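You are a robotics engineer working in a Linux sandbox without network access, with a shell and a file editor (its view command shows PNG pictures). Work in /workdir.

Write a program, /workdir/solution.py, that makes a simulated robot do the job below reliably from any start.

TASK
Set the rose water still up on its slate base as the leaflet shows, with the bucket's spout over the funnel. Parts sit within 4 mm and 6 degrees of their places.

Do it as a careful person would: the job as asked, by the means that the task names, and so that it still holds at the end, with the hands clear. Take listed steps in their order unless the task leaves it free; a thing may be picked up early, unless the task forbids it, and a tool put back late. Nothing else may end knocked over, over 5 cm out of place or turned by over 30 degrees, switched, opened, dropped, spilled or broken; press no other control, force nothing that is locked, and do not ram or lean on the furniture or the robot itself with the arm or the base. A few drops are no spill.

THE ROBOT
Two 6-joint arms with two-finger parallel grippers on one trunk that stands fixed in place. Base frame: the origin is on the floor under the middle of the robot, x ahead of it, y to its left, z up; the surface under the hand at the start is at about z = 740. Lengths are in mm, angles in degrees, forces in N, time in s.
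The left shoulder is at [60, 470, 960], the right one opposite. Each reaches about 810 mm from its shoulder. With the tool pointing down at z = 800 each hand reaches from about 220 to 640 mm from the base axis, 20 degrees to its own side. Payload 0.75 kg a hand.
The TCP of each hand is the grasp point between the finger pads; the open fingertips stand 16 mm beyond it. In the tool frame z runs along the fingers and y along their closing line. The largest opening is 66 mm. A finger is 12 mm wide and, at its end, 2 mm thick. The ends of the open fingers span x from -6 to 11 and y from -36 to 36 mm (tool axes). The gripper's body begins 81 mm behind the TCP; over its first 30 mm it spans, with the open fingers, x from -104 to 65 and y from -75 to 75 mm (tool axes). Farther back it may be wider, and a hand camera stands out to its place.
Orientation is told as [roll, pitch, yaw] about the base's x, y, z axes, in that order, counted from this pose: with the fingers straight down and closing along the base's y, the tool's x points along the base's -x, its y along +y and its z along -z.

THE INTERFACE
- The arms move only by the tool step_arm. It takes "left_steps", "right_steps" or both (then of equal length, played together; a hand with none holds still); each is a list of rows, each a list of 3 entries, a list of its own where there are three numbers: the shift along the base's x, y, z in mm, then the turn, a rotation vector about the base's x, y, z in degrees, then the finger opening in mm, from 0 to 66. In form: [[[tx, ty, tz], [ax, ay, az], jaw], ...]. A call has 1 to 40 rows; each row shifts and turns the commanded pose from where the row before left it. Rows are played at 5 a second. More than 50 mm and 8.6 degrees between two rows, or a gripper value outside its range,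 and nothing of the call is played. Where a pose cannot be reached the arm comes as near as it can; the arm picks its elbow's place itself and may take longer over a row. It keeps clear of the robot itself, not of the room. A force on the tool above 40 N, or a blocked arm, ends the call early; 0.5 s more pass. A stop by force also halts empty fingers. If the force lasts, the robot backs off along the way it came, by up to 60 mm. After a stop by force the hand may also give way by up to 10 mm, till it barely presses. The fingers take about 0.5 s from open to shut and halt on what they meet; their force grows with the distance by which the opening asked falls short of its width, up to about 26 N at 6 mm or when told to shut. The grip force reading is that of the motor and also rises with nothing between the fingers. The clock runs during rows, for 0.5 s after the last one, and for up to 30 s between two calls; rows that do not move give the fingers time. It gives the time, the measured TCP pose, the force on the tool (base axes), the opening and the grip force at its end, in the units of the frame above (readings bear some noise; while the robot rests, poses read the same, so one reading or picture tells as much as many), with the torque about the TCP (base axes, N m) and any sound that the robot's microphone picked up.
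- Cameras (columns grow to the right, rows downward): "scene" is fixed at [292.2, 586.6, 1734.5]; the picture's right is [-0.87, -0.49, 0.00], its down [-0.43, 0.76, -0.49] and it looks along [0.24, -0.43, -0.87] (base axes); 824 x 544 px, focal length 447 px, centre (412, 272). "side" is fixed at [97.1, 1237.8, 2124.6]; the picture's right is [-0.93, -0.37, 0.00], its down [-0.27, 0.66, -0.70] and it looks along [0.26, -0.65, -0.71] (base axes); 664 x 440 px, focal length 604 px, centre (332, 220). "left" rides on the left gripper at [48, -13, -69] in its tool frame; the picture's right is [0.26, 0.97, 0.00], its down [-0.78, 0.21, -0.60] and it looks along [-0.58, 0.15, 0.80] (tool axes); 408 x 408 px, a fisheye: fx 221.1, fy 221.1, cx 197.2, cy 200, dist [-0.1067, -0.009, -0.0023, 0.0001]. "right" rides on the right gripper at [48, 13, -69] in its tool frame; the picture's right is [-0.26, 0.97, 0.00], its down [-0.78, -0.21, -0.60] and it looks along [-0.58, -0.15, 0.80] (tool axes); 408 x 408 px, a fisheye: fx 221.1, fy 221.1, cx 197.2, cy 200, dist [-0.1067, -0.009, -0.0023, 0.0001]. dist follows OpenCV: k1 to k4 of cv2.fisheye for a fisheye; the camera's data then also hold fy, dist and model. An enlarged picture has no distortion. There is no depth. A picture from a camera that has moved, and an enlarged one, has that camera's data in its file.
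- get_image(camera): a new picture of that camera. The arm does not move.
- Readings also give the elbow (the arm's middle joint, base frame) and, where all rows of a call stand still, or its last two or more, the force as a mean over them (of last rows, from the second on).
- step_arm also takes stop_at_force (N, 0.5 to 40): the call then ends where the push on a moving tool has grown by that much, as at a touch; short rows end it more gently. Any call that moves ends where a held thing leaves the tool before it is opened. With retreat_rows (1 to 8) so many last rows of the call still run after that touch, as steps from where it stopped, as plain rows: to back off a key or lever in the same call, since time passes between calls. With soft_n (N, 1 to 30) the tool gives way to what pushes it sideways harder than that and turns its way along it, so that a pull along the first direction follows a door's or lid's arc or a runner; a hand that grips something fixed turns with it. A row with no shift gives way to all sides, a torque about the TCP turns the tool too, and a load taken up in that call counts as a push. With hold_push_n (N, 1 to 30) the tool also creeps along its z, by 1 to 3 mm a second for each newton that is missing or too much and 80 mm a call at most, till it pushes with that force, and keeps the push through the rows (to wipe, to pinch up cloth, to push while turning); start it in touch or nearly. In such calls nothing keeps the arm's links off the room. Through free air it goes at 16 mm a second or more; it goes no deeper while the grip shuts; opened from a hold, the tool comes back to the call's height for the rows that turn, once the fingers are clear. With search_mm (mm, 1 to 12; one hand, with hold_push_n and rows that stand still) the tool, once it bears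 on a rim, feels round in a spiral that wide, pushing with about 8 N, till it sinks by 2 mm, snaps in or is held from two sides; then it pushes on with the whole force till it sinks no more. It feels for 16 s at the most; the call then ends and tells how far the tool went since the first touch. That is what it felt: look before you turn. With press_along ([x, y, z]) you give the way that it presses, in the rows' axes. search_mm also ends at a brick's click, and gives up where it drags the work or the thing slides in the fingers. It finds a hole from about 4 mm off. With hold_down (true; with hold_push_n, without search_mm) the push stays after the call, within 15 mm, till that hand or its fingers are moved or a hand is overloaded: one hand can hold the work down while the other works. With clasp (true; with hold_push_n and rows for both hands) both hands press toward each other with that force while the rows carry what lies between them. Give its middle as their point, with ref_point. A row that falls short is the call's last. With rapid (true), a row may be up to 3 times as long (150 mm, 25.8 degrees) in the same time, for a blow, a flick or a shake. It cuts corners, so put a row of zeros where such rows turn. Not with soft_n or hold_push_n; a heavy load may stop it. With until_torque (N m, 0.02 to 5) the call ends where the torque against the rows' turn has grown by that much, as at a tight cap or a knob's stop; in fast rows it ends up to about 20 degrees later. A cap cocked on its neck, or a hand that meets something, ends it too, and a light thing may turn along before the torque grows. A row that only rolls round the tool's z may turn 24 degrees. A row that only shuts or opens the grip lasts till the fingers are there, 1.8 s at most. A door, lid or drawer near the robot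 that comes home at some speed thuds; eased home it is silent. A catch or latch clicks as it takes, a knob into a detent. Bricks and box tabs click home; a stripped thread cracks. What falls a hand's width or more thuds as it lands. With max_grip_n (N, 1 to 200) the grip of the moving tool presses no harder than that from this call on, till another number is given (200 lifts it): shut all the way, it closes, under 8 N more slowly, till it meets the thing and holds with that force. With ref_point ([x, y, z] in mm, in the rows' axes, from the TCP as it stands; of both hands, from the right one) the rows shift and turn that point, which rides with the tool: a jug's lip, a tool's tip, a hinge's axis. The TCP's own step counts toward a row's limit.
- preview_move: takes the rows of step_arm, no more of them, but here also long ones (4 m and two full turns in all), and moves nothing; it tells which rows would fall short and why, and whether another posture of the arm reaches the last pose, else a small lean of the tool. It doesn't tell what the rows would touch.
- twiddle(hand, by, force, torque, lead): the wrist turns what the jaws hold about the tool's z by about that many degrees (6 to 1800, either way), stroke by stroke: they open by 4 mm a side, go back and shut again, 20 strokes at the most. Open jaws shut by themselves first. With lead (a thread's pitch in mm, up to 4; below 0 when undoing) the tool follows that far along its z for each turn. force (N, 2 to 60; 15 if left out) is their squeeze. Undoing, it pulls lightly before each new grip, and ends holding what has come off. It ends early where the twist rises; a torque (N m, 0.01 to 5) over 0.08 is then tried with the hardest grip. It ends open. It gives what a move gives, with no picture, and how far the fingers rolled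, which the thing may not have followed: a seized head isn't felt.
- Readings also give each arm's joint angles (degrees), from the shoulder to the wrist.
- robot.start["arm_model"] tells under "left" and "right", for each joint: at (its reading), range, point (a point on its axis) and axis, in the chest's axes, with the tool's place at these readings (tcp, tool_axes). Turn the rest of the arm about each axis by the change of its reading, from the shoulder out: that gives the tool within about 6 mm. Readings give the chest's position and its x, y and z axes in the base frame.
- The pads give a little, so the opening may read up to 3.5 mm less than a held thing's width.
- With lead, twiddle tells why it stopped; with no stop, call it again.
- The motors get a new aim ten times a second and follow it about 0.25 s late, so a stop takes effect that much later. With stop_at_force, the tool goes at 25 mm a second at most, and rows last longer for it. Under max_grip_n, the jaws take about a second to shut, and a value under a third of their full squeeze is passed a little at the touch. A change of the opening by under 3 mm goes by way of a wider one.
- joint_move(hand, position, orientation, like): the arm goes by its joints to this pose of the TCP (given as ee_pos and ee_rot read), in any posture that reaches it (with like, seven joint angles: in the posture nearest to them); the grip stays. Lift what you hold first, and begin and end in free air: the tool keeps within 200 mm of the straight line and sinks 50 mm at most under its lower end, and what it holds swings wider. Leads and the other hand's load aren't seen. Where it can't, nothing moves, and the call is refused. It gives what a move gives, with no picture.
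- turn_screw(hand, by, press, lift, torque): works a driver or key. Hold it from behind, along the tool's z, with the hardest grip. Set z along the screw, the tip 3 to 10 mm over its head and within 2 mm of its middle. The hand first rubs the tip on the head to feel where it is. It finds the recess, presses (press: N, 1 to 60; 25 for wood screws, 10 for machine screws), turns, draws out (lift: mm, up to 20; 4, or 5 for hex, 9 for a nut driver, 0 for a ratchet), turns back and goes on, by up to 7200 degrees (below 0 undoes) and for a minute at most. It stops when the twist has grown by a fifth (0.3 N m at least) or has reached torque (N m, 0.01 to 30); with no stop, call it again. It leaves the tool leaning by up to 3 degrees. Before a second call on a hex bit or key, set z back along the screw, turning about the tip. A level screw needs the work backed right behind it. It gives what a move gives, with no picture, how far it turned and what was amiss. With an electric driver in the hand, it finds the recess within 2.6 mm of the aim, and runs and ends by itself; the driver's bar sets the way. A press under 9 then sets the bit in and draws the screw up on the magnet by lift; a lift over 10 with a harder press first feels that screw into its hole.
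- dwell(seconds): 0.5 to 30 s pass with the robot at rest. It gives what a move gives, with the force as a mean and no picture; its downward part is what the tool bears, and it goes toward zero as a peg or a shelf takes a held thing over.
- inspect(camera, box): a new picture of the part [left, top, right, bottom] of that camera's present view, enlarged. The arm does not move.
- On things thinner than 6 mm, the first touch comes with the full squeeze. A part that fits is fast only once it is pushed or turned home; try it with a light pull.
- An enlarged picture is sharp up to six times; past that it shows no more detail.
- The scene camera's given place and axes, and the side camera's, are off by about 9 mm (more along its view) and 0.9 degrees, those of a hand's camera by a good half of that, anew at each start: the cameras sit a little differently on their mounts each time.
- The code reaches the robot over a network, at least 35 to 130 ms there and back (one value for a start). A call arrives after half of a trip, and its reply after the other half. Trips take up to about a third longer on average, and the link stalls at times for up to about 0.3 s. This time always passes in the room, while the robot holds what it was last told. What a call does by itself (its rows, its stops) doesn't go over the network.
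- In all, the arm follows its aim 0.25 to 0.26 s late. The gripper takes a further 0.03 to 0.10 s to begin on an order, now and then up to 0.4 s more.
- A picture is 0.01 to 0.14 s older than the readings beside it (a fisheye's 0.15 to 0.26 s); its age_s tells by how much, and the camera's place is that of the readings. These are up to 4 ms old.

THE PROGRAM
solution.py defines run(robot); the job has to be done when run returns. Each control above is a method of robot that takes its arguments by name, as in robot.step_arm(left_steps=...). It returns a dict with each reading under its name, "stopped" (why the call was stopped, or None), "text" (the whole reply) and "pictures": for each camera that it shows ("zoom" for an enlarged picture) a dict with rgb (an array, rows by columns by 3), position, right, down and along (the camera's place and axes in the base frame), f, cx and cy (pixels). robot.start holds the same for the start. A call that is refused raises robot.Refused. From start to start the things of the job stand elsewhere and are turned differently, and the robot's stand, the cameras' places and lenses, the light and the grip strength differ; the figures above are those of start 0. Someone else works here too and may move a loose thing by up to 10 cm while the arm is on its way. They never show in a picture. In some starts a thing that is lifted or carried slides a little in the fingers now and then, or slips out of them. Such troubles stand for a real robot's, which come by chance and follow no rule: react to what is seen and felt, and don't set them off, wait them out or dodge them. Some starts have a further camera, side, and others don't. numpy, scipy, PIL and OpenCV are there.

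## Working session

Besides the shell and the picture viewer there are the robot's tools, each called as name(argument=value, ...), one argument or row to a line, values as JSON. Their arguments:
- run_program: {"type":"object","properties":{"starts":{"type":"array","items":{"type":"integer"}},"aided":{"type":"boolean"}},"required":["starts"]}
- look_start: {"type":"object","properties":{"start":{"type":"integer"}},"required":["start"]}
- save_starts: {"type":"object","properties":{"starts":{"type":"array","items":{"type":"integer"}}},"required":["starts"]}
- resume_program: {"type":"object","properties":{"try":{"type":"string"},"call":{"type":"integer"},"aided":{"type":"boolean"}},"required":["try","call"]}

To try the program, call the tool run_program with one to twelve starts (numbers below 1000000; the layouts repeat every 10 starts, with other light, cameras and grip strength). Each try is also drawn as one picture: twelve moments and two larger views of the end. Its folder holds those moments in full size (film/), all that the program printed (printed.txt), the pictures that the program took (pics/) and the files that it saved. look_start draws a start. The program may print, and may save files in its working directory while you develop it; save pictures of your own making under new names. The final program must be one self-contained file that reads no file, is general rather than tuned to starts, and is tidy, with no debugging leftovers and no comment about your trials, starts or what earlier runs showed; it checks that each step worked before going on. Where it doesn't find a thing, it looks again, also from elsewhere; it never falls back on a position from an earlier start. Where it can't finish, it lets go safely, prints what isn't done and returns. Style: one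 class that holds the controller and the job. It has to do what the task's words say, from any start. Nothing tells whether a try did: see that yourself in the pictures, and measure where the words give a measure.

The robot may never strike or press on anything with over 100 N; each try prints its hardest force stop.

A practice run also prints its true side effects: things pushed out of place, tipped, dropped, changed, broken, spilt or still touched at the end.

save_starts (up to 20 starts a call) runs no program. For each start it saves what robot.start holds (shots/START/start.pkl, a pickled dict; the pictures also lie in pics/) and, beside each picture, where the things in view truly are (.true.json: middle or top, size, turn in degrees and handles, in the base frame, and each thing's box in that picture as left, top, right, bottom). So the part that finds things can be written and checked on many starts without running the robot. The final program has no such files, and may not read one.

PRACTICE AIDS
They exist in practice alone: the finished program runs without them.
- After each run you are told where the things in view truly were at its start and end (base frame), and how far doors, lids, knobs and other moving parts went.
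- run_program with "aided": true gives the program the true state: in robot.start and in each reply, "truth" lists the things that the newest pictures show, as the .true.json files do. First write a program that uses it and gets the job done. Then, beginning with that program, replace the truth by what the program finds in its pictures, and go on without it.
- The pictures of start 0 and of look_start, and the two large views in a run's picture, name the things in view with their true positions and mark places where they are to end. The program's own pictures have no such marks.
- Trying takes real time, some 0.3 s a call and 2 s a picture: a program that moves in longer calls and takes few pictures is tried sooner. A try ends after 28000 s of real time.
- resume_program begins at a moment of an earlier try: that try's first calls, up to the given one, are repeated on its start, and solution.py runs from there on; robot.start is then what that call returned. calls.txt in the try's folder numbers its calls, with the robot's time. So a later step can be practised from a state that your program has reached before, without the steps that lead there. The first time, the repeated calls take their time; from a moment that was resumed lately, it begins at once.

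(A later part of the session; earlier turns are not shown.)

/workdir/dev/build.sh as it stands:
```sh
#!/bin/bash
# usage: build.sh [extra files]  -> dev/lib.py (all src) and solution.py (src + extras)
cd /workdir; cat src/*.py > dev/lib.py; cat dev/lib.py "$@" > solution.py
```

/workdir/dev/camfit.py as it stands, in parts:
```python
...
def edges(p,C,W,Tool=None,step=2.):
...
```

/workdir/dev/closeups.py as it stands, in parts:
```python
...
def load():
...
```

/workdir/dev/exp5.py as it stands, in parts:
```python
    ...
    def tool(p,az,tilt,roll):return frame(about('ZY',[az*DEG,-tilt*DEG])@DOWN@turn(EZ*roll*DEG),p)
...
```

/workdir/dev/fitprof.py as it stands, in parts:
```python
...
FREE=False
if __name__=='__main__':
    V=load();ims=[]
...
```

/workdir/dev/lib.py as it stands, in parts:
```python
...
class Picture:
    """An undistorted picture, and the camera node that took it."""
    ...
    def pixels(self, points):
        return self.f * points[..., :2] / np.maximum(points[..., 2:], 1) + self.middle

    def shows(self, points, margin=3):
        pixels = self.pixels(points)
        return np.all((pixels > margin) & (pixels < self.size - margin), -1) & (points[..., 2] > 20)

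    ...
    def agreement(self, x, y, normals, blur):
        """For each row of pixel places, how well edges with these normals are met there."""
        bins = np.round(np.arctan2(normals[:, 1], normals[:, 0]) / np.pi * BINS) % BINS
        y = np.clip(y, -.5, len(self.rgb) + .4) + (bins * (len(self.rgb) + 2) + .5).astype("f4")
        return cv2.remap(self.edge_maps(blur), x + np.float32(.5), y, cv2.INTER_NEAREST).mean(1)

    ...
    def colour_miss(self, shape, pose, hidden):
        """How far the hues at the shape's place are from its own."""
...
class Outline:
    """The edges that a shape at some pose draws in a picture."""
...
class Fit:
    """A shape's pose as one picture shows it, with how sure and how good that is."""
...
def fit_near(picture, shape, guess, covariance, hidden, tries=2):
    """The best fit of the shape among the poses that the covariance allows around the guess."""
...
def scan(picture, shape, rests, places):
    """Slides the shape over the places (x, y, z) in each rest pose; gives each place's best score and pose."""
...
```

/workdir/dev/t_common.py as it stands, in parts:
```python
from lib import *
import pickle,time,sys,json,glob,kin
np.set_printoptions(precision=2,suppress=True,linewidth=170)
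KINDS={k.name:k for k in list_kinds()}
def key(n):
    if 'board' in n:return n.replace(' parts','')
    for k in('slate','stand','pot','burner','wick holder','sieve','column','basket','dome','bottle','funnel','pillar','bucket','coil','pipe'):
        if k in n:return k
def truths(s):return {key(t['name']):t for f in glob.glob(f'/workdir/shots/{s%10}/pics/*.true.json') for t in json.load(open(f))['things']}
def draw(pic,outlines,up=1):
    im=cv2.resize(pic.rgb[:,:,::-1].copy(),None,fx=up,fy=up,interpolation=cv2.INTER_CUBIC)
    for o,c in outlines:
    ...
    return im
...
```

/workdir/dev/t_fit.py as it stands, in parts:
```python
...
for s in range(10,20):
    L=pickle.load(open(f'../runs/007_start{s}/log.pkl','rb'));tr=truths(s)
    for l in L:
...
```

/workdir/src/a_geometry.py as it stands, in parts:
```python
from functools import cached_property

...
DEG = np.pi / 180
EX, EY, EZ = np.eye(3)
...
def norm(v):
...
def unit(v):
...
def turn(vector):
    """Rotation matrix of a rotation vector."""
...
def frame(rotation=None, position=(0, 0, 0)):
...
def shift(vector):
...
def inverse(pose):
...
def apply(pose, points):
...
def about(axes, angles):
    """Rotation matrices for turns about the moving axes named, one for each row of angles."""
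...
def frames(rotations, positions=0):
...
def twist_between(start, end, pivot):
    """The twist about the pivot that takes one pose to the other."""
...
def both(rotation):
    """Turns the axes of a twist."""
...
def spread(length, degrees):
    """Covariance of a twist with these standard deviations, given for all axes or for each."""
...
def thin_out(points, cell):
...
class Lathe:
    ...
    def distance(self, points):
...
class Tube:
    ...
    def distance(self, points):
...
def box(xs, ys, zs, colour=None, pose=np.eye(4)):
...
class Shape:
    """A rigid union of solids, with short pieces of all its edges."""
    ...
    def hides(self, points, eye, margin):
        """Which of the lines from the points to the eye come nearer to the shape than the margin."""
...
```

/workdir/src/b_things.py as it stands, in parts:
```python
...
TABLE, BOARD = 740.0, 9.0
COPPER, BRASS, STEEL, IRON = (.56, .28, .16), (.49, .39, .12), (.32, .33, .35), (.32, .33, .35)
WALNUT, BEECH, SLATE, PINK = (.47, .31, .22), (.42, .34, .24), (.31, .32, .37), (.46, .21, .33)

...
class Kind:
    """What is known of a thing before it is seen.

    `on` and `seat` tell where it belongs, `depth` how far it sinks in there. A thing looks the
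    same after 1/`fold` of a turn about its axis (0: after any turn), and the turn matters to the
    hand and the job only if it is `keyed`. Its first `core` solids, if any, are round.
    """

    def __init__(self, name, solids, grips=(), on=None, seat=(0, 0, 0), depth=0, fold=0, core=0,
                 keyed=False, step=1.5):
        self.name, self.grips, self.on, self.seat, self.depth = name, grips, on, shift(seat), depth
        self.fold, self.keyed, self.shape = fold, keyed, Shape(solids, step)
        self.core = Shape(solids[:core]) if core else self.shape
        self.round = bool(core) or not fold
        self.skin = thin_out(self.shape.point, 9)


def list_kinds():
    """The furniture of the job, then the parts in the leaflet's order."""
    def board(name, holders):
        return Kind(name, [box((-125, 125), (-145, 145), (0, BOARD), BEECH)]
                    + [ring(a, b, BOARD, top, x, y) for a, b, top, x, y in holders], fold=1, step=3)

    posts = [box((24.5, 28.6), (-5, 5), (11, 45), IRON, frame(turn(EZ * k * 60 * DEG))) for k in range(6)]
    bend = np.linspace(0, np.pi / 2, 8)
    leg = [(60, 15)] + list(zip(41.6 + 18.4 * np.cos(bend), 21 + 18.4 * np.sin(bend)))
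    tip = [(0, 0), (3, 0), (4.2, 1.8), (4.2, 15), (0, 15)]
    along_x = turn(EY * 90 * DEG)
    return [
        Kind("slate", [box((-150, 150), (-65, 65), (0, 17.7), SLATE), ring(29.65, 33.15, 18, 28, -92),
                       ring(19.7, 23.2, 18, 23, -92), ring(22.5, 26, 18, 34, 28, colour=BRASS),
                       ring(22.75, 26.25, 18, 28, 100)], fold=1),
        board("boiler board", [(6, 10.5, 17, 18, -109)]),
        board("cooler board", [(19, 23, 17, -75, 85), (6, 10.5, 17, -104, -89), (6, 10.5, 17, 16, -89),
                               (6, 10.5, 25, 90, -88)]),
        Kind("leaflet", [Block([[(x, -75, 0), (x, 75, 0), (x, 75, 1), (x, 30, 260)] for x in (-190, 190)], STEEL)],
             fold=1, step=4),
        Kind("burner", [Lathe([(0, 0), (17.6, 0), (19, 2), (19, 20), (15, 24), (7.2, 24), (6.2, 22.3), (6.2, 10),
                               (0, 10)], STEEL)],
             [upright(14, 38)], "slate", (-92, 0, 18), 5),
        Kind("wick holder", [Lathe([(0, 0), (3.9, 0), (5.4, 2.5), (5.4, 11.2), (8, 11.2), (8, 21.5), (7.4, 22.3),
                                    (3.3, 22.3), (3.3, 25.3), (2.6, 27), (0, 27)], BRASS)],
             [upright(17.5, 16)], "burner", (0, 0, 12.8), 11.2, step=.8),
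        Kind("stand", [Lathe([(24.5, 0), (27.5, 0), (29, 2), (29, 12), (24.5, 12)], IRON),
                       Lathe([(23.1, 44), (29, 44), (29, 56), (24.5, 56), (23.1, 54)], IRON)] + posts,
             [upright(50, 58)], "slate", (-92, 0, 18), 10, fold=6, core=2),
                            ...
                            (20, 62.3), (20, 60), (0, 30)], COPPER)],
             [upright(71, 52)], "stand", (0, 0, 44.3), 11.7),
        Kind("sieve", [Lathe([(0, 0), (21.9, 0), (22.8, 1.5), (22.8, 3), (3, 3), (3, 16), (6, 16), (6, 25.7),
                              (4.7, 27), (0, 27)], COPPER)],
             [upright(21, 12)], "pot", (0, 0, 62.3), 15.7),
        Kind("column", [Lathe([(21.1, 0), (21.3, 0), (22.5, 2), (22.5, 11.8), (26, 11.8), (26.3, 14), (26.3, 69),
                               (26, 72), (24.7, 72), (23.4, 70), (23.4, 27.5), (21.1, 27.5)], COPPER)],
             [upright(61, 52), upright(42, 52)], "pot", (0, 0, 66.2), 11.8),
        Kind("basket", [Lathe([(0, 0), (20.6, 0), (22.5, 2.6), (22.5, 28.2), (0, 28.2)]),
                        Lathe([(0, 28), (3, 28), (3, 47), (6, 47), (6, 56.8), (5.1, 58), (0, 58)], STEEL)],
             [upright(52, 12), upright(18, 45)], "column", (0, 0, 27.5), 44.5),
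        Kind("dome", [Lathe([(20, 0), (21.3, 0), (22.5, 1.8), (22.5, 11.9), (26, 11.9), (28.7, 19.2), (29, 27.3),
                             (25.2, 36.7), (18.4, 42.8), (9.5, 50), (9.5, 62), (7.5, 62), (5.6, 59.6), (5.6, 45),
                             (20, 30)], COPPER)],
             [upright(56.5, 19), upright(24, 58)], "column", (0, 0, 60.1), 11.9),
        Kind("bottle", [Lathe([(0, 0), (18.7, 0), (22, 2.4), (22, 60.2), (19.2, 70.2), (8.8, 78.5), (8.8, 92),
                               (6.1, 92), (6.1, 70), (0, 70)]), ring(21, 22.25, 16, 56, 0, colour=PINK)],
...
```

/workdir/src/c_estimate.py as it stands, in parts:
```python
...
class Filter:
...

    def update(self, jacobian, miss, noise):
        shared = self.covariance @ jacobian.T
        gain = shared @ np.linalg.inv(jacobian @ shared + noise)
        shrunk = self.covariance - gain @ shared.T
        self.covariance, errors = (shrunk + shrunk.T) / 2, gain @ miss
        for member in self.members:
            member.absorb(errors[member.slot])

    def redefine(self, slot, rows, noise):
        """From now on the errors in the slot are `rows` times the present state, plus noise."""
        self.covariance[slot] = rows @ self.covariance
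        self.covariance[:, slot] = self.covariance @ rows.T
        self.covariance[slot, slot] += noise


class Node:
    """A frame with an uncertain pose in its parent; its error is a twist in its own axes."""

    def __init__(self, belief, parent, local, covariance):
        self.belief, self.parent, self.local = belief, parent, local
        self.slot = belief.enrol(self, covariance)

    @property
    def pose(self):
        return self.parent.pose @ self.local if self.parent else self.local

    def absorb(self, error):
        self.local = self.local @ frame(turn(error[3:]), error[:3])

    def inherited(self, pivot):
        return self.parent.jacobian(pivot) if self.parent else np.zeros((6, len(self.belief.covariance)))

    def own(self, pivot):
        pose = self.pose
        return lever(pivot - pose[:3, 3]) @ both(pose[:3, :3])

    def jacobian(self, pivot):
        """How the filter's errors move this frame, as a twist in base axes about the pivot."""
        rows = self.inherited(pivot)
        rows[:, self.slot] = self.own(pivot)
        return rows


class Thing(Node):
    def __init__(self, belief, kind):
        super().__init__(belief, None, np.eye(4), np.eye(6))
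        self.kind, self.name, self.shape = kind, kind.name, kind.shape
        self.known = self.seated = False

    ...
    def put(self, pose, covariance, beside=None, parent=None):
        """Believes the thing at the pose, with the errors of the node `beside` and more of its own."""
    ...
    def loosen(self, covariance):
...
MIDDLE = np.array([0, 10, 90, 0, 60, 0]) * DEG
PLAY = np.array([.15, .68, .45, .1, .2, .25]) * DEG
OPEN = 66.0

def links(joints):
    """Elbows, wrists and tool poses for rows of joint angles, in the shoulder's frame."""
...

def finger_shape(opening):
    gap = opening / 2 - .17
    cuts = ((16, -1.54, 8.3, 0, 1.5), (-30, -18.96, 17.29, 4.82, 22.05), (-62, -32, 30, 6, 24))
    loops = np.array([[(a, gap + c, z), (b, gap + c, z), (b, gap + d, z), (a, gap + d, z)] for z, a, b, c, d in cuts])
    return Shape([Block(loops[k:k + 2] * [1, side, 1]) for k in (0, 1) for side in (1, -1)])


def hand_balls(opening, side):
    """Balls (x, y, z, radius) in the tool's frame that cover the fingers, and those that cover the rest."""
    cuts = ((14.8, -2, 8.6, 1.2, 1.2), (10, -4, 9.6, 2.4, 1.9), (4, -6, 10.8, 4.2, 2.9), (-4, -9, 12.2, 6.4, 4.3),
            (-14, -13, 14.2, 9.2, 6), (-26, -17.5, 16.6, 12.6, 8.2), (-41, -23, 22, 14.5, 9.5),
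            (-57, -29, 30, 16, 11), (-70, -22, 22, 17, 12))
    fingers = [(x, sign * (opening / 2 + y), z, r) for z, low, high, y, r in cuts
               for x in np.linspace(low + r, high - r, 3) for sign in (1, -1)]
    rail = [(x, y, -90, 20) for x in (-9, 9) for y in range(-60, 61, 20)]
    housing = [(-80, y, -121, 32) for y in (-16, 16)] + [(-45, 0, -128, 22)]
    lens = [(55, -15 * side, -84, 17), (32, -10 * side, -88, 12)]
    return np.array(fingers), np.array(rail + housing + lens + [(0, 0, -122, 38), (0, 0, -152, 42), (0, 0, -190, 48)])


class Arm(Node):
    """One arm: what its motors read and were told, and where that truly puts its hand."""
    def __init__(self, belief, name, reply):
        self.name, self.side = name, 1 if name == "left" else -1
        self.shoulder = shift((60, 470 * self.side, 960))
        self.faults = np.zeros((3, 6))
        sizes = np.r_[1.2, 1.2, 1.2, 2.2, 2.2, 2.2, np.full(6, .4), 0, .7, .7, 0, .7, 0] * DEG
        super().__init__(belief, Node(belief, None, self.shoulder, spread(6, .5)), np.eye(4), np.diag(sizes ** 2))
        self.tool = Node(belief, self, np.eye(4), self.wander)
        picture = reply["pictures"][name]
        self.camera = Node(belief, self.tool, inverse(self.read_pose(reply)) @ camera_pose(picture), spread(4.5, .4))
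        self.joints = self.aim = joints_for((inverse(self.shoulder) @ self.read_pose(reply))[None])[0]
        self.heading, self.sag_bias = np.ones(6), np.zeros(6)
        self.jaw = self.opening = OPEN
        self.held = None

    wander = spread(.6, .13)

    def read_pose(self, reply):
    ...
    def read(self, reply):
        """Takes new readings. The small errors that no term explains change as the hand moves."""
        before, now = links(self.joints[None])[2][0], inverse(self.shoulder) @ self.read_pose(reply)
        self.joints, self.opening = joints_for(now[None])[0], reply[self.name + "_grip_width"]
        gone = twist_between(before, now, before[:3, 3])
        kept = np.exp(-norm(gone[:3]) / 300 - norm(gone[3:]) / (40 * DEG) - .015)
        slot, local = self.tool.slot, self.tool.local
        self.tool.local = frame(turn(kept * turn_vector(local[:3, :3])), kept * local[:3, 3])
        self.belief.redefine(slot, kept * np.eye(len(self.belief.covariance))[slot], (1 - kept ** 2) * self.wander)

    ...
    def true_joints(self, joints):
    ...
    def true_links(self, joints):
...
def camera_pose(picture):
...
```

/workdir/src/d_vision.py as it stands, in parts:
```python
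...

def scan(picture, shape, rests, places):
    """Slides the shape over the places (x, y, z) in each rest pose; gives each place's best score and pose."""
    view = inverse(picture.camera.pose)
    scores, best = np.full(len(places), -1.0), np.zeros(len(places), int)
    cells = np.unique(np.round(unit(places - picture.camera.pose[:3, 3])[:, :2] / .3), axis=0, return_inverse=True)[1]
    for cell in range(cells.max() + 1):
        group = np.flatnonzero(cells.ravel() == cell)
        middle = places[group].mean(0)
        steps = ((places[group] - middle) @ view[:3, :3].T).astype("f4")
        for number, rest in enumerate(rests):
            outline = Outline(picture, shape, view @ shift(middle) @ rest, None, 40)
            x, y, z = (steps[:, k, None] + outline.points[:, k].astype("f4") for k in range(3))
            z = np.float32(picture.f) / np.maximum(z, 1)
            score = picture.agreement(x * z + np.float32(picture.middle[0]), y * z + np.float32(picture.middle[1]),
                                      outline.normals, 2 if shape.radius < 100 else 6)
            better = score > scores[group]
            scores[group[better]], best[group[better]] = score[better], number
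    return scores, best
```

View /workdir/view/a.png

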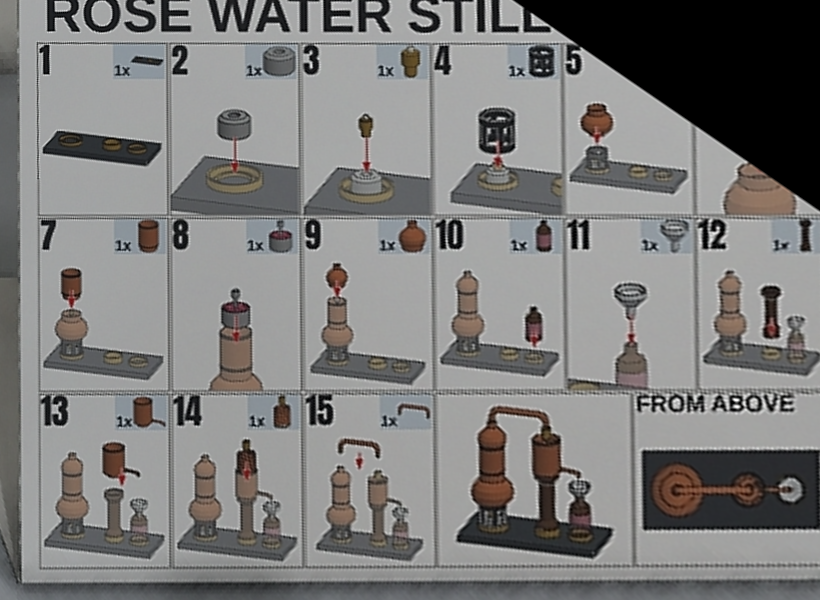

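```bash
cd /workdir/src; export OMP_NUM_THREADS=1 OPENBLAS_NUM_THREADS=1; python - <<'E'
s=open('b_things.py').read()
i=s.index('        Kind("leaflet"');j=s.index('        Kind("burner"')
s=s[:i]+'''        Kind("leaflet", [box((-206, 206), (0, 300), (-3, 0), None, leaning), box((-206, 206), (3, 185), (0, 3))]
             + [box(xs, ys, (-1, .3), None, leaning) for xs, ys in panels], fold=1, step=4, rough=6),
'''+s[j:]
s=s.replace('''    along_x = turn(EY * 90 * DEG)
''','''    along_x, leaning = turn(EY * 90 * DEG), frame(turn(EX * 60 * DEG), (0, 0, 1.5))
    panels = (((-197, 198), (7.5, 268.5)), ((-197, 198), (94, 181.5)), ((-131, -65), (7.5, 268.5)),
              ((1, 67), (94, 268.5)), ((105, 194), (26, 65)))
''')
s=s.replace("for a, b, top, x, y in holders], fold=1, step=3)","for a, b, top, x, y in holders], fold=1, step=3, rough=.8)")
s=s.replace('''                 keyed=False, step=1.5):''','''                 keyed=False, step=1.5, rough=.15):''')
s=s.replace('''        self.fold, self.keyed, self.shape = fold, keyed, Shape(solids, step)
''','''        self.fold, self.keyed, self.rough, self.shape = fold, keyed, rough, Shape(solids, step)
''')
s=s.replace('''hand and the job only if it is `keyed`. Its first `core` solids, if any, are round.''','''hand and the job only if it is `keyed`. Its first `core` solids, if any, are round. Its
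    measures hold to within `rough`.''')
s=s.replace('''        self.skin = thin_out(self.shape.point, 9)
''','''        self.skin = thin_out(self.shape.point, 9)

    def rests(self, level):
        """Poses on a flat: upright (level 0), lying as it can by itself (1), or propped up anyhow (2)."""
        tilts = [0] if level == 0 else np.array([22, 45, 68, 90, 115, 180]) * DEG
        if level == 1:
            hull = ConvexHull(self.core.point[:, 1:])
            sides = norm(hull.points[hull.simplices[:, 0]] - hull.points[hull.simplices[:, 1]])
            tilts = np.arctan2(-hull.equations[:, 0], -hull.equations[:, 1])[sides > 11]
            tilts = np.unique(np.round(tilts[(tilts > .3) & (tilts < 2.8)] / (6 * DEG))) * 6 * DEG
        poses = []
        for tilt in tilts:
            count = 1 if self.round and tilt % np.pi == 0 else int(np.clip(self.core.radius * .8, 20, 72))
            if not self.round and tilt == 0:
                count //= self.fold
            for yaw in np.arange(count) * 2 * np.pi / count / (1 if tilt else max(self.fold, 1)):
                rotation = about("ZX", [yaw, tilt])
                lowest = np.min(self.core.point @ rotation[2])
                poses.append(frame(rotation, np.r_[-rotation[:2] @ self.core.centre, -lowest]))
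        return poses
''')
s=s.replace('''COPPER, BRASS, STEEL, IRON = (.56, .28, .16), (.49, .39, .12), (.32, .33, .35), (.32, .33, .35)
WALNUT, BEECH, SLATE, PINK = (.47, .31, .22), (.42, .34, .24), (.31, .32, .37), (.46, .21, .33)''','''COPPER, BRASS, GREY = (.52, .30, .18), (.48, .37, .15), (.325, .333, .342)
WALNUT, BEECH, PINK = (.435, .318, .247), (.405, .338, .257), (.43, .27, .32)''')
s=s.replace('STEEL','GREY').replace('IRON','GREY').replace('SLATE)','GREY)')
s=s.replace('''(0, 58)], GREY)]''','''(0, 58)])]''').replace('''(22.5, 28.2), (0, 28.2)]),''','''(22.5, 28.2), (0, 28.2)], (.37, .315, .315)),''')
open('b_things.py','w').write(s)
s=open('c_estimate.py').read()
i=s.index('    def update(self');j=s.index('    def redefine')
s=s[:i]+'''    def update(self, measure):
        """Takes in a measurement; `measure` gives its jacobian, miss and noise at the present estimate."""
        moved = np.zeros(len(self.covariance))
        for _ in range(2):
            jacobian, miss, noise = measure()
            shared = self.covariance @ jacobian.T
            gain = shared @ np.linalg.inv(jacobian @ shared + noise)
            step = gain @ (miss + jacobian @ moved) - moved
            moved += step
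            for member in self.members:
                member.absorb(step[member.slot])
        shrunk = self.covariance - gain @ shared.T
        self.covariance = (shrunk + shrunk.T) / 2

'''+s[j:]
s=s.replace('''    @property
    def pose(self):
        return self.parent.pose @ links(self.true_joints(self.joints[None]))[2][0]

    def absorb(self, error):
        self.faults = self.faults + error.reshape(3, 6)
''','''    def absorb(self, error):
        self.faults = self.faults + error.reshape(3, 6)
        self.local = links(self.true_joints(self.joints[None]))[2][0]

    def balls(self, joints, opening):
        """Centres for each row of joints, and radii, of balls that cover fingers, hand and arm, in that order."""
        elbow, wrist, tools = self.true_links(joints)
        hand, shoulder = hand_balls(opening, self.side), self.parent.pose[:3, 3]
        fore = [wrist + share * (elbow - wrist) for share in np.linspace(.1, 1, 7)]
        upper = [elbow + share * (shoulder - elbow) for share in (.2, .4, .6, .8)]
        centres = hand[:, :3] @ tools[:, :3, :3].transpose(0, 2, 1) + tools[:, None, :3, 3]
        return np.concatenate([centres, np.stack(fore + upper, 1)], 1), np.r_[hand[:, 3], [46] * 4, [58] * 3, [66] * 4]
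''')
s=s.replace('''        self.held = None

''','''        self.held = None
        self.read(reply)

''')
s=s.replace('''        slot, local = self.tool.slot''','''        self.absorb(np.zeros(18))
        slot, local = self.tool.slot''')
s=s.replace('''def hand_balls(opening, side):
    """Balls (x, y, z, radius) in the tool's frame that cover the fingers, and those that cover the rest."""''','''@lru_cache(16)
def hand_balls(opening, side):
    """Balls (x, y, z, radius) in the tool's frame: FINGER_BALLS over the fingers, then those over the rest."""''')
s=s.replace("return np.array(fingers), np.array(rail + housing + lens + [(0, 0, -122, 38), (0, 0, -152, 42), (0, 0, -190, 48)])","return np.array(fingers + rail + housing + lens + [(0, 0, -122, 38), (0, 0, -152, 42), (0, 0, -190, 48)])")
s=s.replace("def finger_shape(opening):","@lru_cache(8)\ndef finger_shape(opening):").replace("OPEN = 66.0","OPEN, FINGER_BALLS = 66.0, 54").replace("[.15, .68, .45, .1, .2, .25]","[.27, .66, .5, .18, .15, .22]")
open('c_estimate.py','w').write(s)
E
sed -i 's/^from functools import cached_property/from functools import cached_property, lru_cache/' a_geometry.py
cat > e_scene.py <<'E'


# ----------------------------------------------------------------------- scene

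AREA = ((230, 860), (-740, 740))
GOOD_FIT, GOOD_FIND, GOOD_HUE = .33, .42, .1


class Scene:
    """All that is believed about cameras, arms and things, and how pictures change it."""

    def __init__(self, start):
        self.belief, self.lenses = Filter(), start["pictures"]
        self.arms = [Arm(self.belief, name, start) for name in ("left", "right")]
        self.fixed = [name for name in ("scene", "side") if name in self.lenses]
        self.cameras = {name: Node(self.belief, None, camera_pose(self.lenses[name]), spread((7, 7, 12), .8))
                        for name in self.fixed}
        self.cameras.update({arm.name: arm.camera for arm in self.arms})
        self.things = {kind.name: Thing(self.belief, kind) for kind in list_kinds()}
        self.parts = [thing for thing in self.things.values() if thing.kind.on]

    def known(self, but=()):
        return [thing for thing in self.things.values() if thing.known and thing not in but]

    def screen(self, eye, but=(), behind=None, tool=None):
        """A test for which points are hidden from an eye, which may ride `behind` the fingers of an arm."""
        bodies = [(thing.shape, inverse(thing.pose), -.3 if thing.parent is None else .3) for thing in self.known(but)]
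        if behind:
            bodies.append((finger_shape(round(behind.opening)), inverse(behind.tool.pose if tool is None else tool), 1))
        covers = [arm.balls(arm.joints[None], round(arm.opening)) for arm in self.arms if arm is not behind]
        centres, radii = np.concatenate([c[0] for c, _ in covers]) - eye, np.concatenate([r for _, r in covers])

        def hidden(points):
            rays, far = unit(points - eye), norm(points - eye)
            along = rays @ centres.T
            found = np.any((np.sum(centres ** 2, 1) - along ** 2 < radii ** 2) & (along > 0) & (along < far[:, None]), 1)
            for shape, into, margin in bodies:
                middle = shape.centre - apply(into, eye)
                if np.any(norm(np.cross(rays @ into[:3, :3].T, middle)) < shape.radius):
                    found[~found] = shape.hides(apply(into, points[~found]), apply(into, eye), margin)
            return found
        return hidden

    def screen_of(self, picture, thing):
        """The same for a picture, with points in its camera's frame."""
        pose = picture.camera.pose
        hidden = self.screen(pose[:3, 3], [thing], next((a for a in self.arms if a.camera is picture.camera), None))
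        return lambda points: hidden(apply(pose, points))

    def relative(self, node, shape, camera):
        """A node's pose in a camera's frame, and how the filter's errors move it there."""
        view, pivot = inverse(camera.pose), apply(node.pose, shape.centre)
        return view @ node.pose, both(view[:3, :3]) @ (node.jacobian(pivot) - camera.jacobian(pivot))

    def measurement(self, node, shape, camera, fit, floor):
        """The fit as the filter takes it in; `floor` is what it cannot know, however clear the edges."""
        values, axes = np.linalg.eigh(fit.information + 1e-6 * np.eye(6))
        root = np.sqrt(values)[:, None] * axes.T

        def measure():
            pose, jacobian = self.relative(node, shape, camera)
            twist = twist_between(pose, fit.pose, apply(pose, shape.centre))
            return root @ jacobian, root @ twist + axes.T @ fit.pull / np.sqrt(values), np.eye(6) + root @ floor @ root.T
        return measure

    def take_in(self, thing, camera, fit):
        """Corrects the beliefs by a fit. One that they cannot explain means that the thing has moved."""
        kind, centre = thing.kind, apply(fit.pose, thing.shape.centre)
        floor = spread(kind.rough, np.clip(kind.rough / kind.shape.radius / DEG, .08, 1))
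        floor[:3, :3] += np.outer(centre, centre) * (kind.rough / kind.shape.radius) ** 2
        if not kind.fold:
            floor[3:, 3:] += 100 * np.outer(fit.pose[:3, 2], fit.pose[:3, 2])
        measure = self.measurement(thing, thing.shape, camera, fit, floor)
        surprise = self.belief.surprise(*measure())
        if surprise > 28:
            thing.loosen(spread(6, 5) if kind.on else spread((10, 10, .1), (.02, .02, 3)))
        self.belief.update(measure)
        return surprise

    def track(self, picture, thing, slack=2.0):
        """Looks for a thing about where it is believed: True if seen, False if not, None if out of sight."""
        guess, jacobian = self.relative(thing, thing.shape, picture.camera)
        if picture.shows(apply(guess, thing.kind.skin)).mean() < .25:
            return None
        hidden = self.screen_of(picture, thing)
        leeway = 1.5 * jacobian @ self.belief.covariance @ jacobian.T + spread(slack, min(slack, 8, 100 * slack / thing.shape.radius))
        fit = fit_near(picture, thing.shape, guess, leeway, hidden)
        self.last = fit
        if fit.share < .25:
            return None
        if fit.quality < GOOD_FIT + .2 * max(0, .6 - fit.share) or picture.colour_miss(thing.shape, fit.pose, hidden) > 1.3 * GOOD_HUE:
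            return False if fit.share > .6 else None
        fit.surprise = self.take_in(thing, picture.camera, fit)
        return True

    def find_fingers(self, picture, arm):
        """Learns from the edges of its own fingers where a hand's camera sits."""
        shape = finger_shape(round(arm.opening))
        guess, jacobian = self.relative(arm.tool, shape, arm.camera)
        back = inverse(guess)
        fit = fit_near(picture, shape, guess, jacobian @ self.belief.covariance @ jacobian.T + spread(.3, .1),
                       lambda points: apply(back, points)[:, 2] < -22, 4)
        self.last = fit
        if fit.quality > GOOD_FIT:
            self.belief.update(self.measurement(arm.tool, shape, arm.camera, fit, spread(.5, .5)))
        return fit.quality > GOOD_FIT

    def candidates(self, picture, thing, level, near):
        """Fits of a thing at rest anywhere in the picture, or `near` a point, with what each is worth."""
        kind, camera = thing.kind, picture.camera.pose
        view, step, rests = inverse(camera), 2.5 if kind.on else 7, kind.rests(level)
        places = np.stack(np.meshgrid(*(np.arange(*span, step) for span in AREA), [TABLE + bool(kind.on) * BOARD / 2]), -1)
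        places = places.reshape(-1, 3)
        if near is not None:
            places = places[norm(places - near)[:] < 220]
        places = places[picture.shows(apply(view, places + EZ * kind.core.centre[2]), 5 if kind.on else -60)]
        if not len(places) or not rests:
            return
        scores, best = scan(picture, kind.core, rests, places)
        hidden = self.screen_of(picture, thing)
        leeway = spread((3, 3, 5), (8, 8, 8)) if kind.on else spread((6, 6, .2), (.05, .05, 3))
        doubt = picture.camera.jacobian(places.mean(0))[2:5]
        leeway[2:5, 2:5] += doubt @ self.belief.covariance @ doubt.T
        leeway = both(view[:3, :3]) @ leeway @ both(view[:3, :3]).T
        top = scores.max()
        for _ in range(4):
            peak = np.argmax(scores)
            if scores[peak] < max(.08, .55 * top):
                return
            scores[norm(places - places[peak]) < 14] = -1
            rest = shift(places[peak]) @ rests[best[peak]]
            fit = fit_near(picture, kind.core, view @ rest, leeway, hidden, 1)
            if kind.core is not kind.shape and fit.quality > GOOD_FIT:
                spin = best_spin(picture, kind, fit.pose)
                rest, fit = rest @ spin, fit_near(picture, kind.shape, fit.pose @ spin, leeway, hidden, 1)
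            if fit.quality > GOOD_FIND and fit.share > (.55 if kind.on else .35):
                miss = picture.colour_miss(kind.shape, fit.pose, hidden)
                if miss < GOOD_HUE:
                    yield (fit.quality - .2 - miss) * np.sqrt(fit.share * min(kind.shape.radius, 50)), thing, picture, rest, fit

    def discover(self, pictures, things, level, near=None):
        """Searches the pictures for things; the clearest finds come first and keep others off their place."""
        found = [one for picture in pictures for thing in things for one in self.candidates(picture, thing, level, near)]
        for _, thing, picture, rest, fit in sorted(found, key=lambda one: -one[0]):
            pose = picture.camera.pose @ fit.pose
            if thing.known or any(norm(pose[:3, 3] - place) < 12 for place in thing.refuted):
                continue
            again = Fit(picture, thing.shape, fit.pose, spread(1, 1), self.screen_of(picture, thing), fit.pose)
            if again.quality < GOOD_FIND or again.share < .35 or self.clashes(thing, pose):
                continue
            if thing.kind.on:
                centre = apply(pose, thing.shape.centre)
                lowest = apply(pose, thing.kind.skin)[:, 2].min()
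                thing.put(shift(EZ * (TABLE + BOARD / 2 - lowest)) @ pose, spread((40, 40, 6), 15))
            else:
                thing.put(rest, spread((60, 60, .2), (.04, .04, 20)))
            thing.fit = fit
            self.take_in(thing, picture.camera, fit)

    def clashes(self, thing, pose):
        """Whether the thing at this pose would stand in another one."""
        points = apply(pose, thing.kind.skin)
        for other in self.known([thing]):
            if thing.kind.on and other.kind.on:
                mine = np.mean(other.shape.distance(apply(inverse(other.pose), points)) < 3)
                theirs = np.mean(thing.shape.distance(apply(inverse(pose) @ other.pose, other.kind.skin)) < 3)
                if max(mine, theirs) > .3:
                    return True
            elif not thing.kind.on and not other.kind.on and norm(other.centre - points.mean(0)) < 120:
                return True
        return False


def best_spin(picture, kind, pose):
    """The turn about its own axis at which a thing's edges agree best with the picture."""
    spins = frames(about("Z", np.arange(0, 360 / kind.fold, 6)[:, None] * DEG))
    scores = []
    for spin in spins:
        outline = Outline(picture, kind.shape, pose @ spin, None, 150)
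        off = kind.core.distance(apply(inverse(pose @ spin), outline.points)) > 1
        x, y = outline.pixels[off].T.astype("f4")
        scores.append(off.sum() * picture.agreement(x[None], y[None], outline.normals[off], 2)[0] if off.any() else 0)
    return spins[np.argmax(scores)]
E
sed -i 's/self.known = self.seated = False/self.known, self.seated, self.refuted = False, False, []/' c_estimate.py
../dev/build.sh; cd ../dev; cat > t_disc.py <<'E'
from t_common import *
def report(sc,s):
    tr=truths(s);out=[];sl=sc.things['slate'];off=np.median([t.centre-tr[n]['centre'] for n,t in sc.things.items() if t.known and n in tr],0)
    for n,t in sc.things.items():
        if not t.known:out.append(n+':MISSING');continue
        if n not in tr:out.append('%s %s %.0f'%(n,t.centre.astype(int),np.degrees(np.arctan2(t.pose[1,0],t.pose[0,0]))));continue
        P=apply(t.pose,t.shape.point);c=(P.min(0)+P.max(0))/2 if tr[n]['tilt']>2 else t.centre
        e=c-tr[n]['centre']-off;tilt=np.degrees(np.arccos(t.pose[2,2]))
        yaw=(np.degrees(np.arctan2(t.pose[1,0],t.pose[0,0]))-tr[n]['yaw'])%(360/max(t.kind.fold,1));yaw=min(yaw,360/max(t.kind.fold,1)-yaw)
        if norm(e)>9 or abs(tilt-tr[n]['tilt'])>5 or(t.kind.fold in(1,2) and tilt<20 and yaw>5):out.append('%s:%s t%.0f/%.0f y%.0f q%.2f'%(n,e.astype(int),tilt,tr[n]['tilt'],yaw,t.fit.quality))
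    return out
if __name__=='__main__':
  for s in map(int,sys.argv[1:]):
    L=pickle.load(open(f'../runs/007_start{s}/log.pkl','rb'));t0=time.time();sc=Scene(L[0]['rep'])
    A=[l for l in L if l['kind']=='pic' and l['tag']=='tile' and l['cam'] in sc.fixed]
    for a in sc.arms:a.read(A[0]['rep'])
    P=[Picture(l['pic'],sc.cameras[l['cam']]) for l in A];ts=[]
    for cam in sc.fixed:
        Q=[p for p in P if p.camera is sc.cameras[cam]]
        for p in Q:
            for t in sc.known():sc.track(p,t)
        for level in(0,1):
            sc.discover(Q,[t for t in sc.things.values() if not t.known and(level==0 or t.kind.on)],level);ts.append('%.0fs/%d'%(time.time()-t0,len(sc.known())))
    print(s,ts,report(sc,s),flush=True)
E
(python t_disc.py 10 11 12 13 14 > /tmp/o1 2>&1 &  python t_disc.py 15 16 17 18 19 > /tmp/o2 2>&1; wait; cat /tmp/o1 /tmp/o2)
```

```text
Traceback (most recent call last):
  File "/workdir/dev/t_disc.py", line 23, in <module>
    sc.discover(Q,[t for t in sc.things.values() if not t.known and(level==0 or t.kind.on)],level);ts.append('%.0fs/%d'%(time.time()-t0,len(sc.known())))
    ~~~~~~~~~~~^^^^^^^^^^^^^^^^^^^^^^^^^^^^^^^^^^^^^^^^^^^^^^^^^^^^^^^^^^^^^^^^^^^^^^^^^^^^^^^^^^^
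  File "/workdir/dev/lib.py", line 962, in discover
    found = [one for picture in pictures for thing in things for one in self.candidates(picture, thing, level, near)]
                                                                        ~~~~~~~~~~~~~~~^^^^^^^^^^^^^^^^^^^^^^^^^^^^^
  File "/workdir/dev/lib.py", line 938, in candidates
    scores, best = scan(picture, kind.core, rests, places)
                   ~~~~^^^^^^^^^^^^^^^^^^^^^^^^^^^^^^^^^^^
  File "/workdir/dev/lib.py", line 815, in scan
    score = picture.agreement(x * z + np.float32(picture.middle[0]), y * z + np.float32(picture.middle[1]),
  File "/workdir/dev/lib.py", line 692, in agreement
    return cv2.remap(self.edge_maps(blur), x + np.float32(.5), y, cv2.INTER_NEAREST).mean(1)
           ~~~~~~~~~^^^^^^^^^^^^^^^^^^^^^^^^^^^^^^^^^^^^^^^^^^^^^^^^^^^^^^^^^^^^^^^^
cv2.error: OpenCV(4.12.0) /io/opencv/modules/imgproc/src/imgwarp.cpp:1713: error: (-215:Assertion failed) dst.cols < SHRT_MAX && dst.rows < SHRT_MAX && src.cols < SHRT_MAX && src.rows < SHRT_MAX in function 'remap'

Traceback (most recent call last):
  File "/workdir/dev/t_disc.py", line 23, in <module>
    sc.discover(Q,[t for t in sc.things.values() if not t.known and(level==0 or t.kind.on)],level);ts.append('%.0fs/%d'%(time.time()-t0,len(sc.known())))
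    ~~~~~~~~~~~^^^^^^^^^^^^^^^^^^^^^^^^^^^^^^^^^^^^^^^^^^^^^^^^^^^^^^^^^^^^^^^^^^^^^^^^^^^^^^^^^^^
  File "/workdir/dev/lib.py", line 962, in discover
    found = [one for picture in pictures for thing in things for one in self.candidates(picture, thing, level, near)]
                                                                        ~~~~~~~~~~~~~~~^^^^^^^^^^^^^^^^^^^^^^^^^^^^^
  File "/workdir/dev/lib.py", line 938, in candidates
    scores, best = scan(picture, kind.core, rests, places)
                   ~~~~^^^^^^^^^^^^^^^^^^^^^^^^^^^^^^^^^^^
  File "/workdir/dev/lib.py", line 815, in scan
    score = picture.agreement(x * z + np.float32(picture.middle[0]), y * z + np.float32(picture.middle[1]),
  File "/workdir/dev/lib.py", line 692, in agreement
    return cv2.remap(self.edge_maps(blur), x + np.float32(.5), y, cv2.INTER_NEAREST).mean(1)
           ~~~~~~~~~^^^^^^^^^^^^^^^^^^^^^^^^^^^^^^^^^^^^^^^^^^^^^^^^^^^^^^^^^^^^^^^^
cv2.error: OpenCV(4.12.0) /io/opencv/modules/imgproc/src/imgwarp.cpp:1713: error: (-215:Assertion failed) dst.cols < SHRT_MAX && dst.rows < SHRT_MAX && src.cols < SHRT_MAX && src.rows < SHRT_MAX in function 'remap'
```

```bash
cd /workdir/src; export OMP_NUM_THREADS=1 OPENBLAS_NUM_THREADS=1; python - <<'E'
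s=open('d_vision.py').read()
i=s.index('def scan(')
s=s[:i]+'''def scan(picture, shape, rests, places):
    """Slides the shape over the places (x, y, z) in each rest pose; gives each place's best score and pose."""
    eye, view = picture.camera.pose[:3, 3], inverse(picture.camera.pose)
    scores, best = np.full(len(places), -1.0), np.zeros(len(places), int)
    sights = unit(places - eye)[:, :2]
    cells = np.floor((sights - sights.min(0)) / .3) @ [1, 100]
    blur = 2 if shape.radius < 100 else 6
    for cell in np.unique(cells):
        group = np.flatnonzero(cells == cell)
        middle = places[group].mean(0)
        steps = (places[group] - middle) @ view[:3, :3].T
        steps = np.c_[steps[:, :2] * picture.f + steps[:, 2:] * picture.middle, steps[:, 2]].astype("f4")
        for number, rest in enumerate(rests):
            outline = Outline(picture, shape, view @ shift(middle) @ rest, None, 30)
            points = (np.c_[outline.pixels, np.ones(len(outline.pixels))] * outline.points[:, 2:]).T.astype("f4")
            for first in range(0, len(group), 3000):
                x, y, z = (steps[first:first + 3000, k, None] + points[k] for k in range(3))
                score, some = picture.agreement(x / z, y / z, outline.normals, blur), group[first:first + 3000]
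                better = score > scores[some]
                scores[some[better]], best[some[better]] = score[better], number
    return scores, best
'''
open('d_vision.py','w').write(s)
E
../dev/build.sh; cd ../dev; (python t_disc.py 10 11 12 13 14 > /tmp/o1 2>&1 &  python t_disc.py 15 16 17 18 19 > /tmp/o2 2>&1; wait; cat /tmp/o1 /tmp/o2 | tail -30)
```

```text
Still running in the background as job /tmp/bash_jobs.1000/874dcc730a79 (pid 3236).
```

```bash
cat /tmp/o1 /tmp/o2 | tail; top -bn1 | head -12; kill -- -$(cat /tmp/bash_jobs.1000/874dcc730a79/pid)
```

```text
10 ['96s/11', '157s/12', '196s/14', '232s/14'] ['boiler board:[  17 -630   -1] t0/0 y180 q0.70', 'cooler board:MISSING', 'leaflet:MISSING', 'burner:[ 141 -370    2] t92/0 y101 q0.45', 'wick holder:MISSING', 'pot:MISSING']
11 ['83s/11', '186s/13', '223s/17', '233s/18'] ['boiler board [495 232 748] -90', 'leaflet [464 627 870] 1', 'burner:[0 7 6] t1/0 y67 q0.55', 'sieve:[-2  0 -3] t105/0 y73 q0.56']
15 ['96s/14', '140s/14', '171s/16', '203s/16'] ['boiler board [443 196 748] -89', 'leaflet [764 185 870] -97', 'wick holder:MISSING', 'stand:[-1 -8  0] t28/0 y27 q0.42', 'bucket:MISSING']
16 ['105s/17', '116s/18', '124s/18', '124s/18'] ['boiler board [437 304 748] -90', 'leaflet [327 225 870] -90', 'pot:[ 0  0 -3] t8/0 y76 q0.67', 'funnel:[362 368   8] t51/63 y71 q0.48']
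top - 21:10:04 up  2:20,  0 users,  load average: 3.63, 3.38, 2.06
Tasks: 76 total, 3 running, 73 sleep, 0 d-sleep, 0 stopped, 0 zombie
%Cpu(s):100.0 us,  0.0 sy,  0.0 ni,  0.0 id,  0.0 wa,  0.0 hi,  0.0 si,  0.0 st 
MiB Mem :   3987.3 total,   2693.5 free,   1178.4 used,    349.0 buff/cache     
MiB Swap:      0.0 total,      0.0 free,      0.0 used.   2808.9 avail Mem 

  PID USER      PR  NI    VIRT    RES    SHR S  %CPU  %MEM     TIME+ COMMAND
 3243 agent     20   0  867804 493784  50432 R  95.7  12.1  10:38.01 python3.13
 3244 agent     20   0  836804 462840  50516 R  95.7  11.3  10:37.15 python3.13
    1 root      10 -10   67356  13240  10048 S   0.0   0.3   0:39.06 process_a+
    2 root      20   0       0      0      0 S   0.0   0.0   0:00.00 kthreadd
    3 root      20   0       0      0      0 S   0.0   0.0   0:00.00 pool_work+
```

```bash
cd /workdir/dev; export OMP_NUM_THREADS=1 OPENBLAS_NUM_THREADS=1; cat > t_prof.py <<'E'
from t_common import *
import cProfile,pstats
s=15;L=pickle.load(open(f'../runs/007_start{s}/log.pkl','rb'));sc=Scene(L[0]['rep'])
A=[l for l in L if l['kind']=='pic' and l['tag']=='tile' and l['cam'] in sc.fixed]
for a in sc.arms:a.read(A[0]['rep'])
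p=Picture(A[1]['pic'],sc.cameras['scene'])
pr=cProfile.Profile();pr.enable();sc.discover([p],list(sc.things.values()),0);pr.disable()
st=pstats.Stats(pr);st.sort_stats('cumtime');import io
o=io.StringIO();st.stream=o;st.print_stats(22);print('\n'.join(l[:125] for l in o.getvalue().split('\n')[6:]).replace('/workdir/dev/',''))
print([(k.name,len(k.rests(0)),len(k.rests(1))) for k in KINDS.values()])
E
python t_prof.py
```

```text
        1    0.003    0.003   30.974   30.974 lib.py:963(discover)
       29    0.175    0.006   30.137    1.039 lib.py:930(candidates)
       18    1.424    0.079   21.726    1.207 lib.py:802(scan)
     1760    0.250    0.000   15.739    0.009 lib.py:727(__init__)
     1760    0.752    0.000   14.601    0.008 lib.py:258(contour)
     1829    2.525    0.001   12.804    0.007 lib.py:244(hides)
    38601    0.413    0.000   10.041    0.000 lib.py:241(distance)
     3225    1.088    0.000    7.650    0.002 lib.py:688(agreement)
       73    0.604    0.008    5.393    0.074 lib.py:775(fit_near)
    69005    3.962    0.000    4.925    0.000 lib.py:144(distance)
     3972    4.896    0.001    4.896    0.001 {remap}
       83    0.273    0.003    4.114    0.050 lib.py:746(__init__)
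      598    0.001    0.000    3.418    0.006 {built-in method builtins.max}
      146    0.002    0.000    3.417    0.023 lib.py:799(<genexpr>)
   191049    2.992    0.000    2.992    0.000 {method 'reduce' of 'numpy.ufunc' objects}
        3    0.015    0.005    2.059    0.686 lib.py:996(best_spin)
    10632    2.047    0.000    2.047    0.000 lib.py:818(<genexpr>)
    89040    1.144    0.000    1.934    0.000 lib.py:181(distance)
     8871    0.605    0.000    1.680    0.000 lib.py:164(distance)
    19503    0.317    0.000    1.380    0.000 lib.py:15(norm)



[('slate', 72, 144), ('boiler board', 72, 0), ('cooler board', 72, 0), ('leaflet', 72, 72), ('burner', 1, 20), ('wick holder', 1, 0), ('stand', 1, 32), ('pot', 1, 148), ('sieve', 1, 20), ('column', 1, 35), ('basket', 1, 56), ('dome', 1, 60), ('bottle', 1, 78), ('funnel', 1, 24), ('pillar', 1, 58), ('bucket', 1, 80), ('coil', 1, 82), ('pipe', 26, 106)]
```

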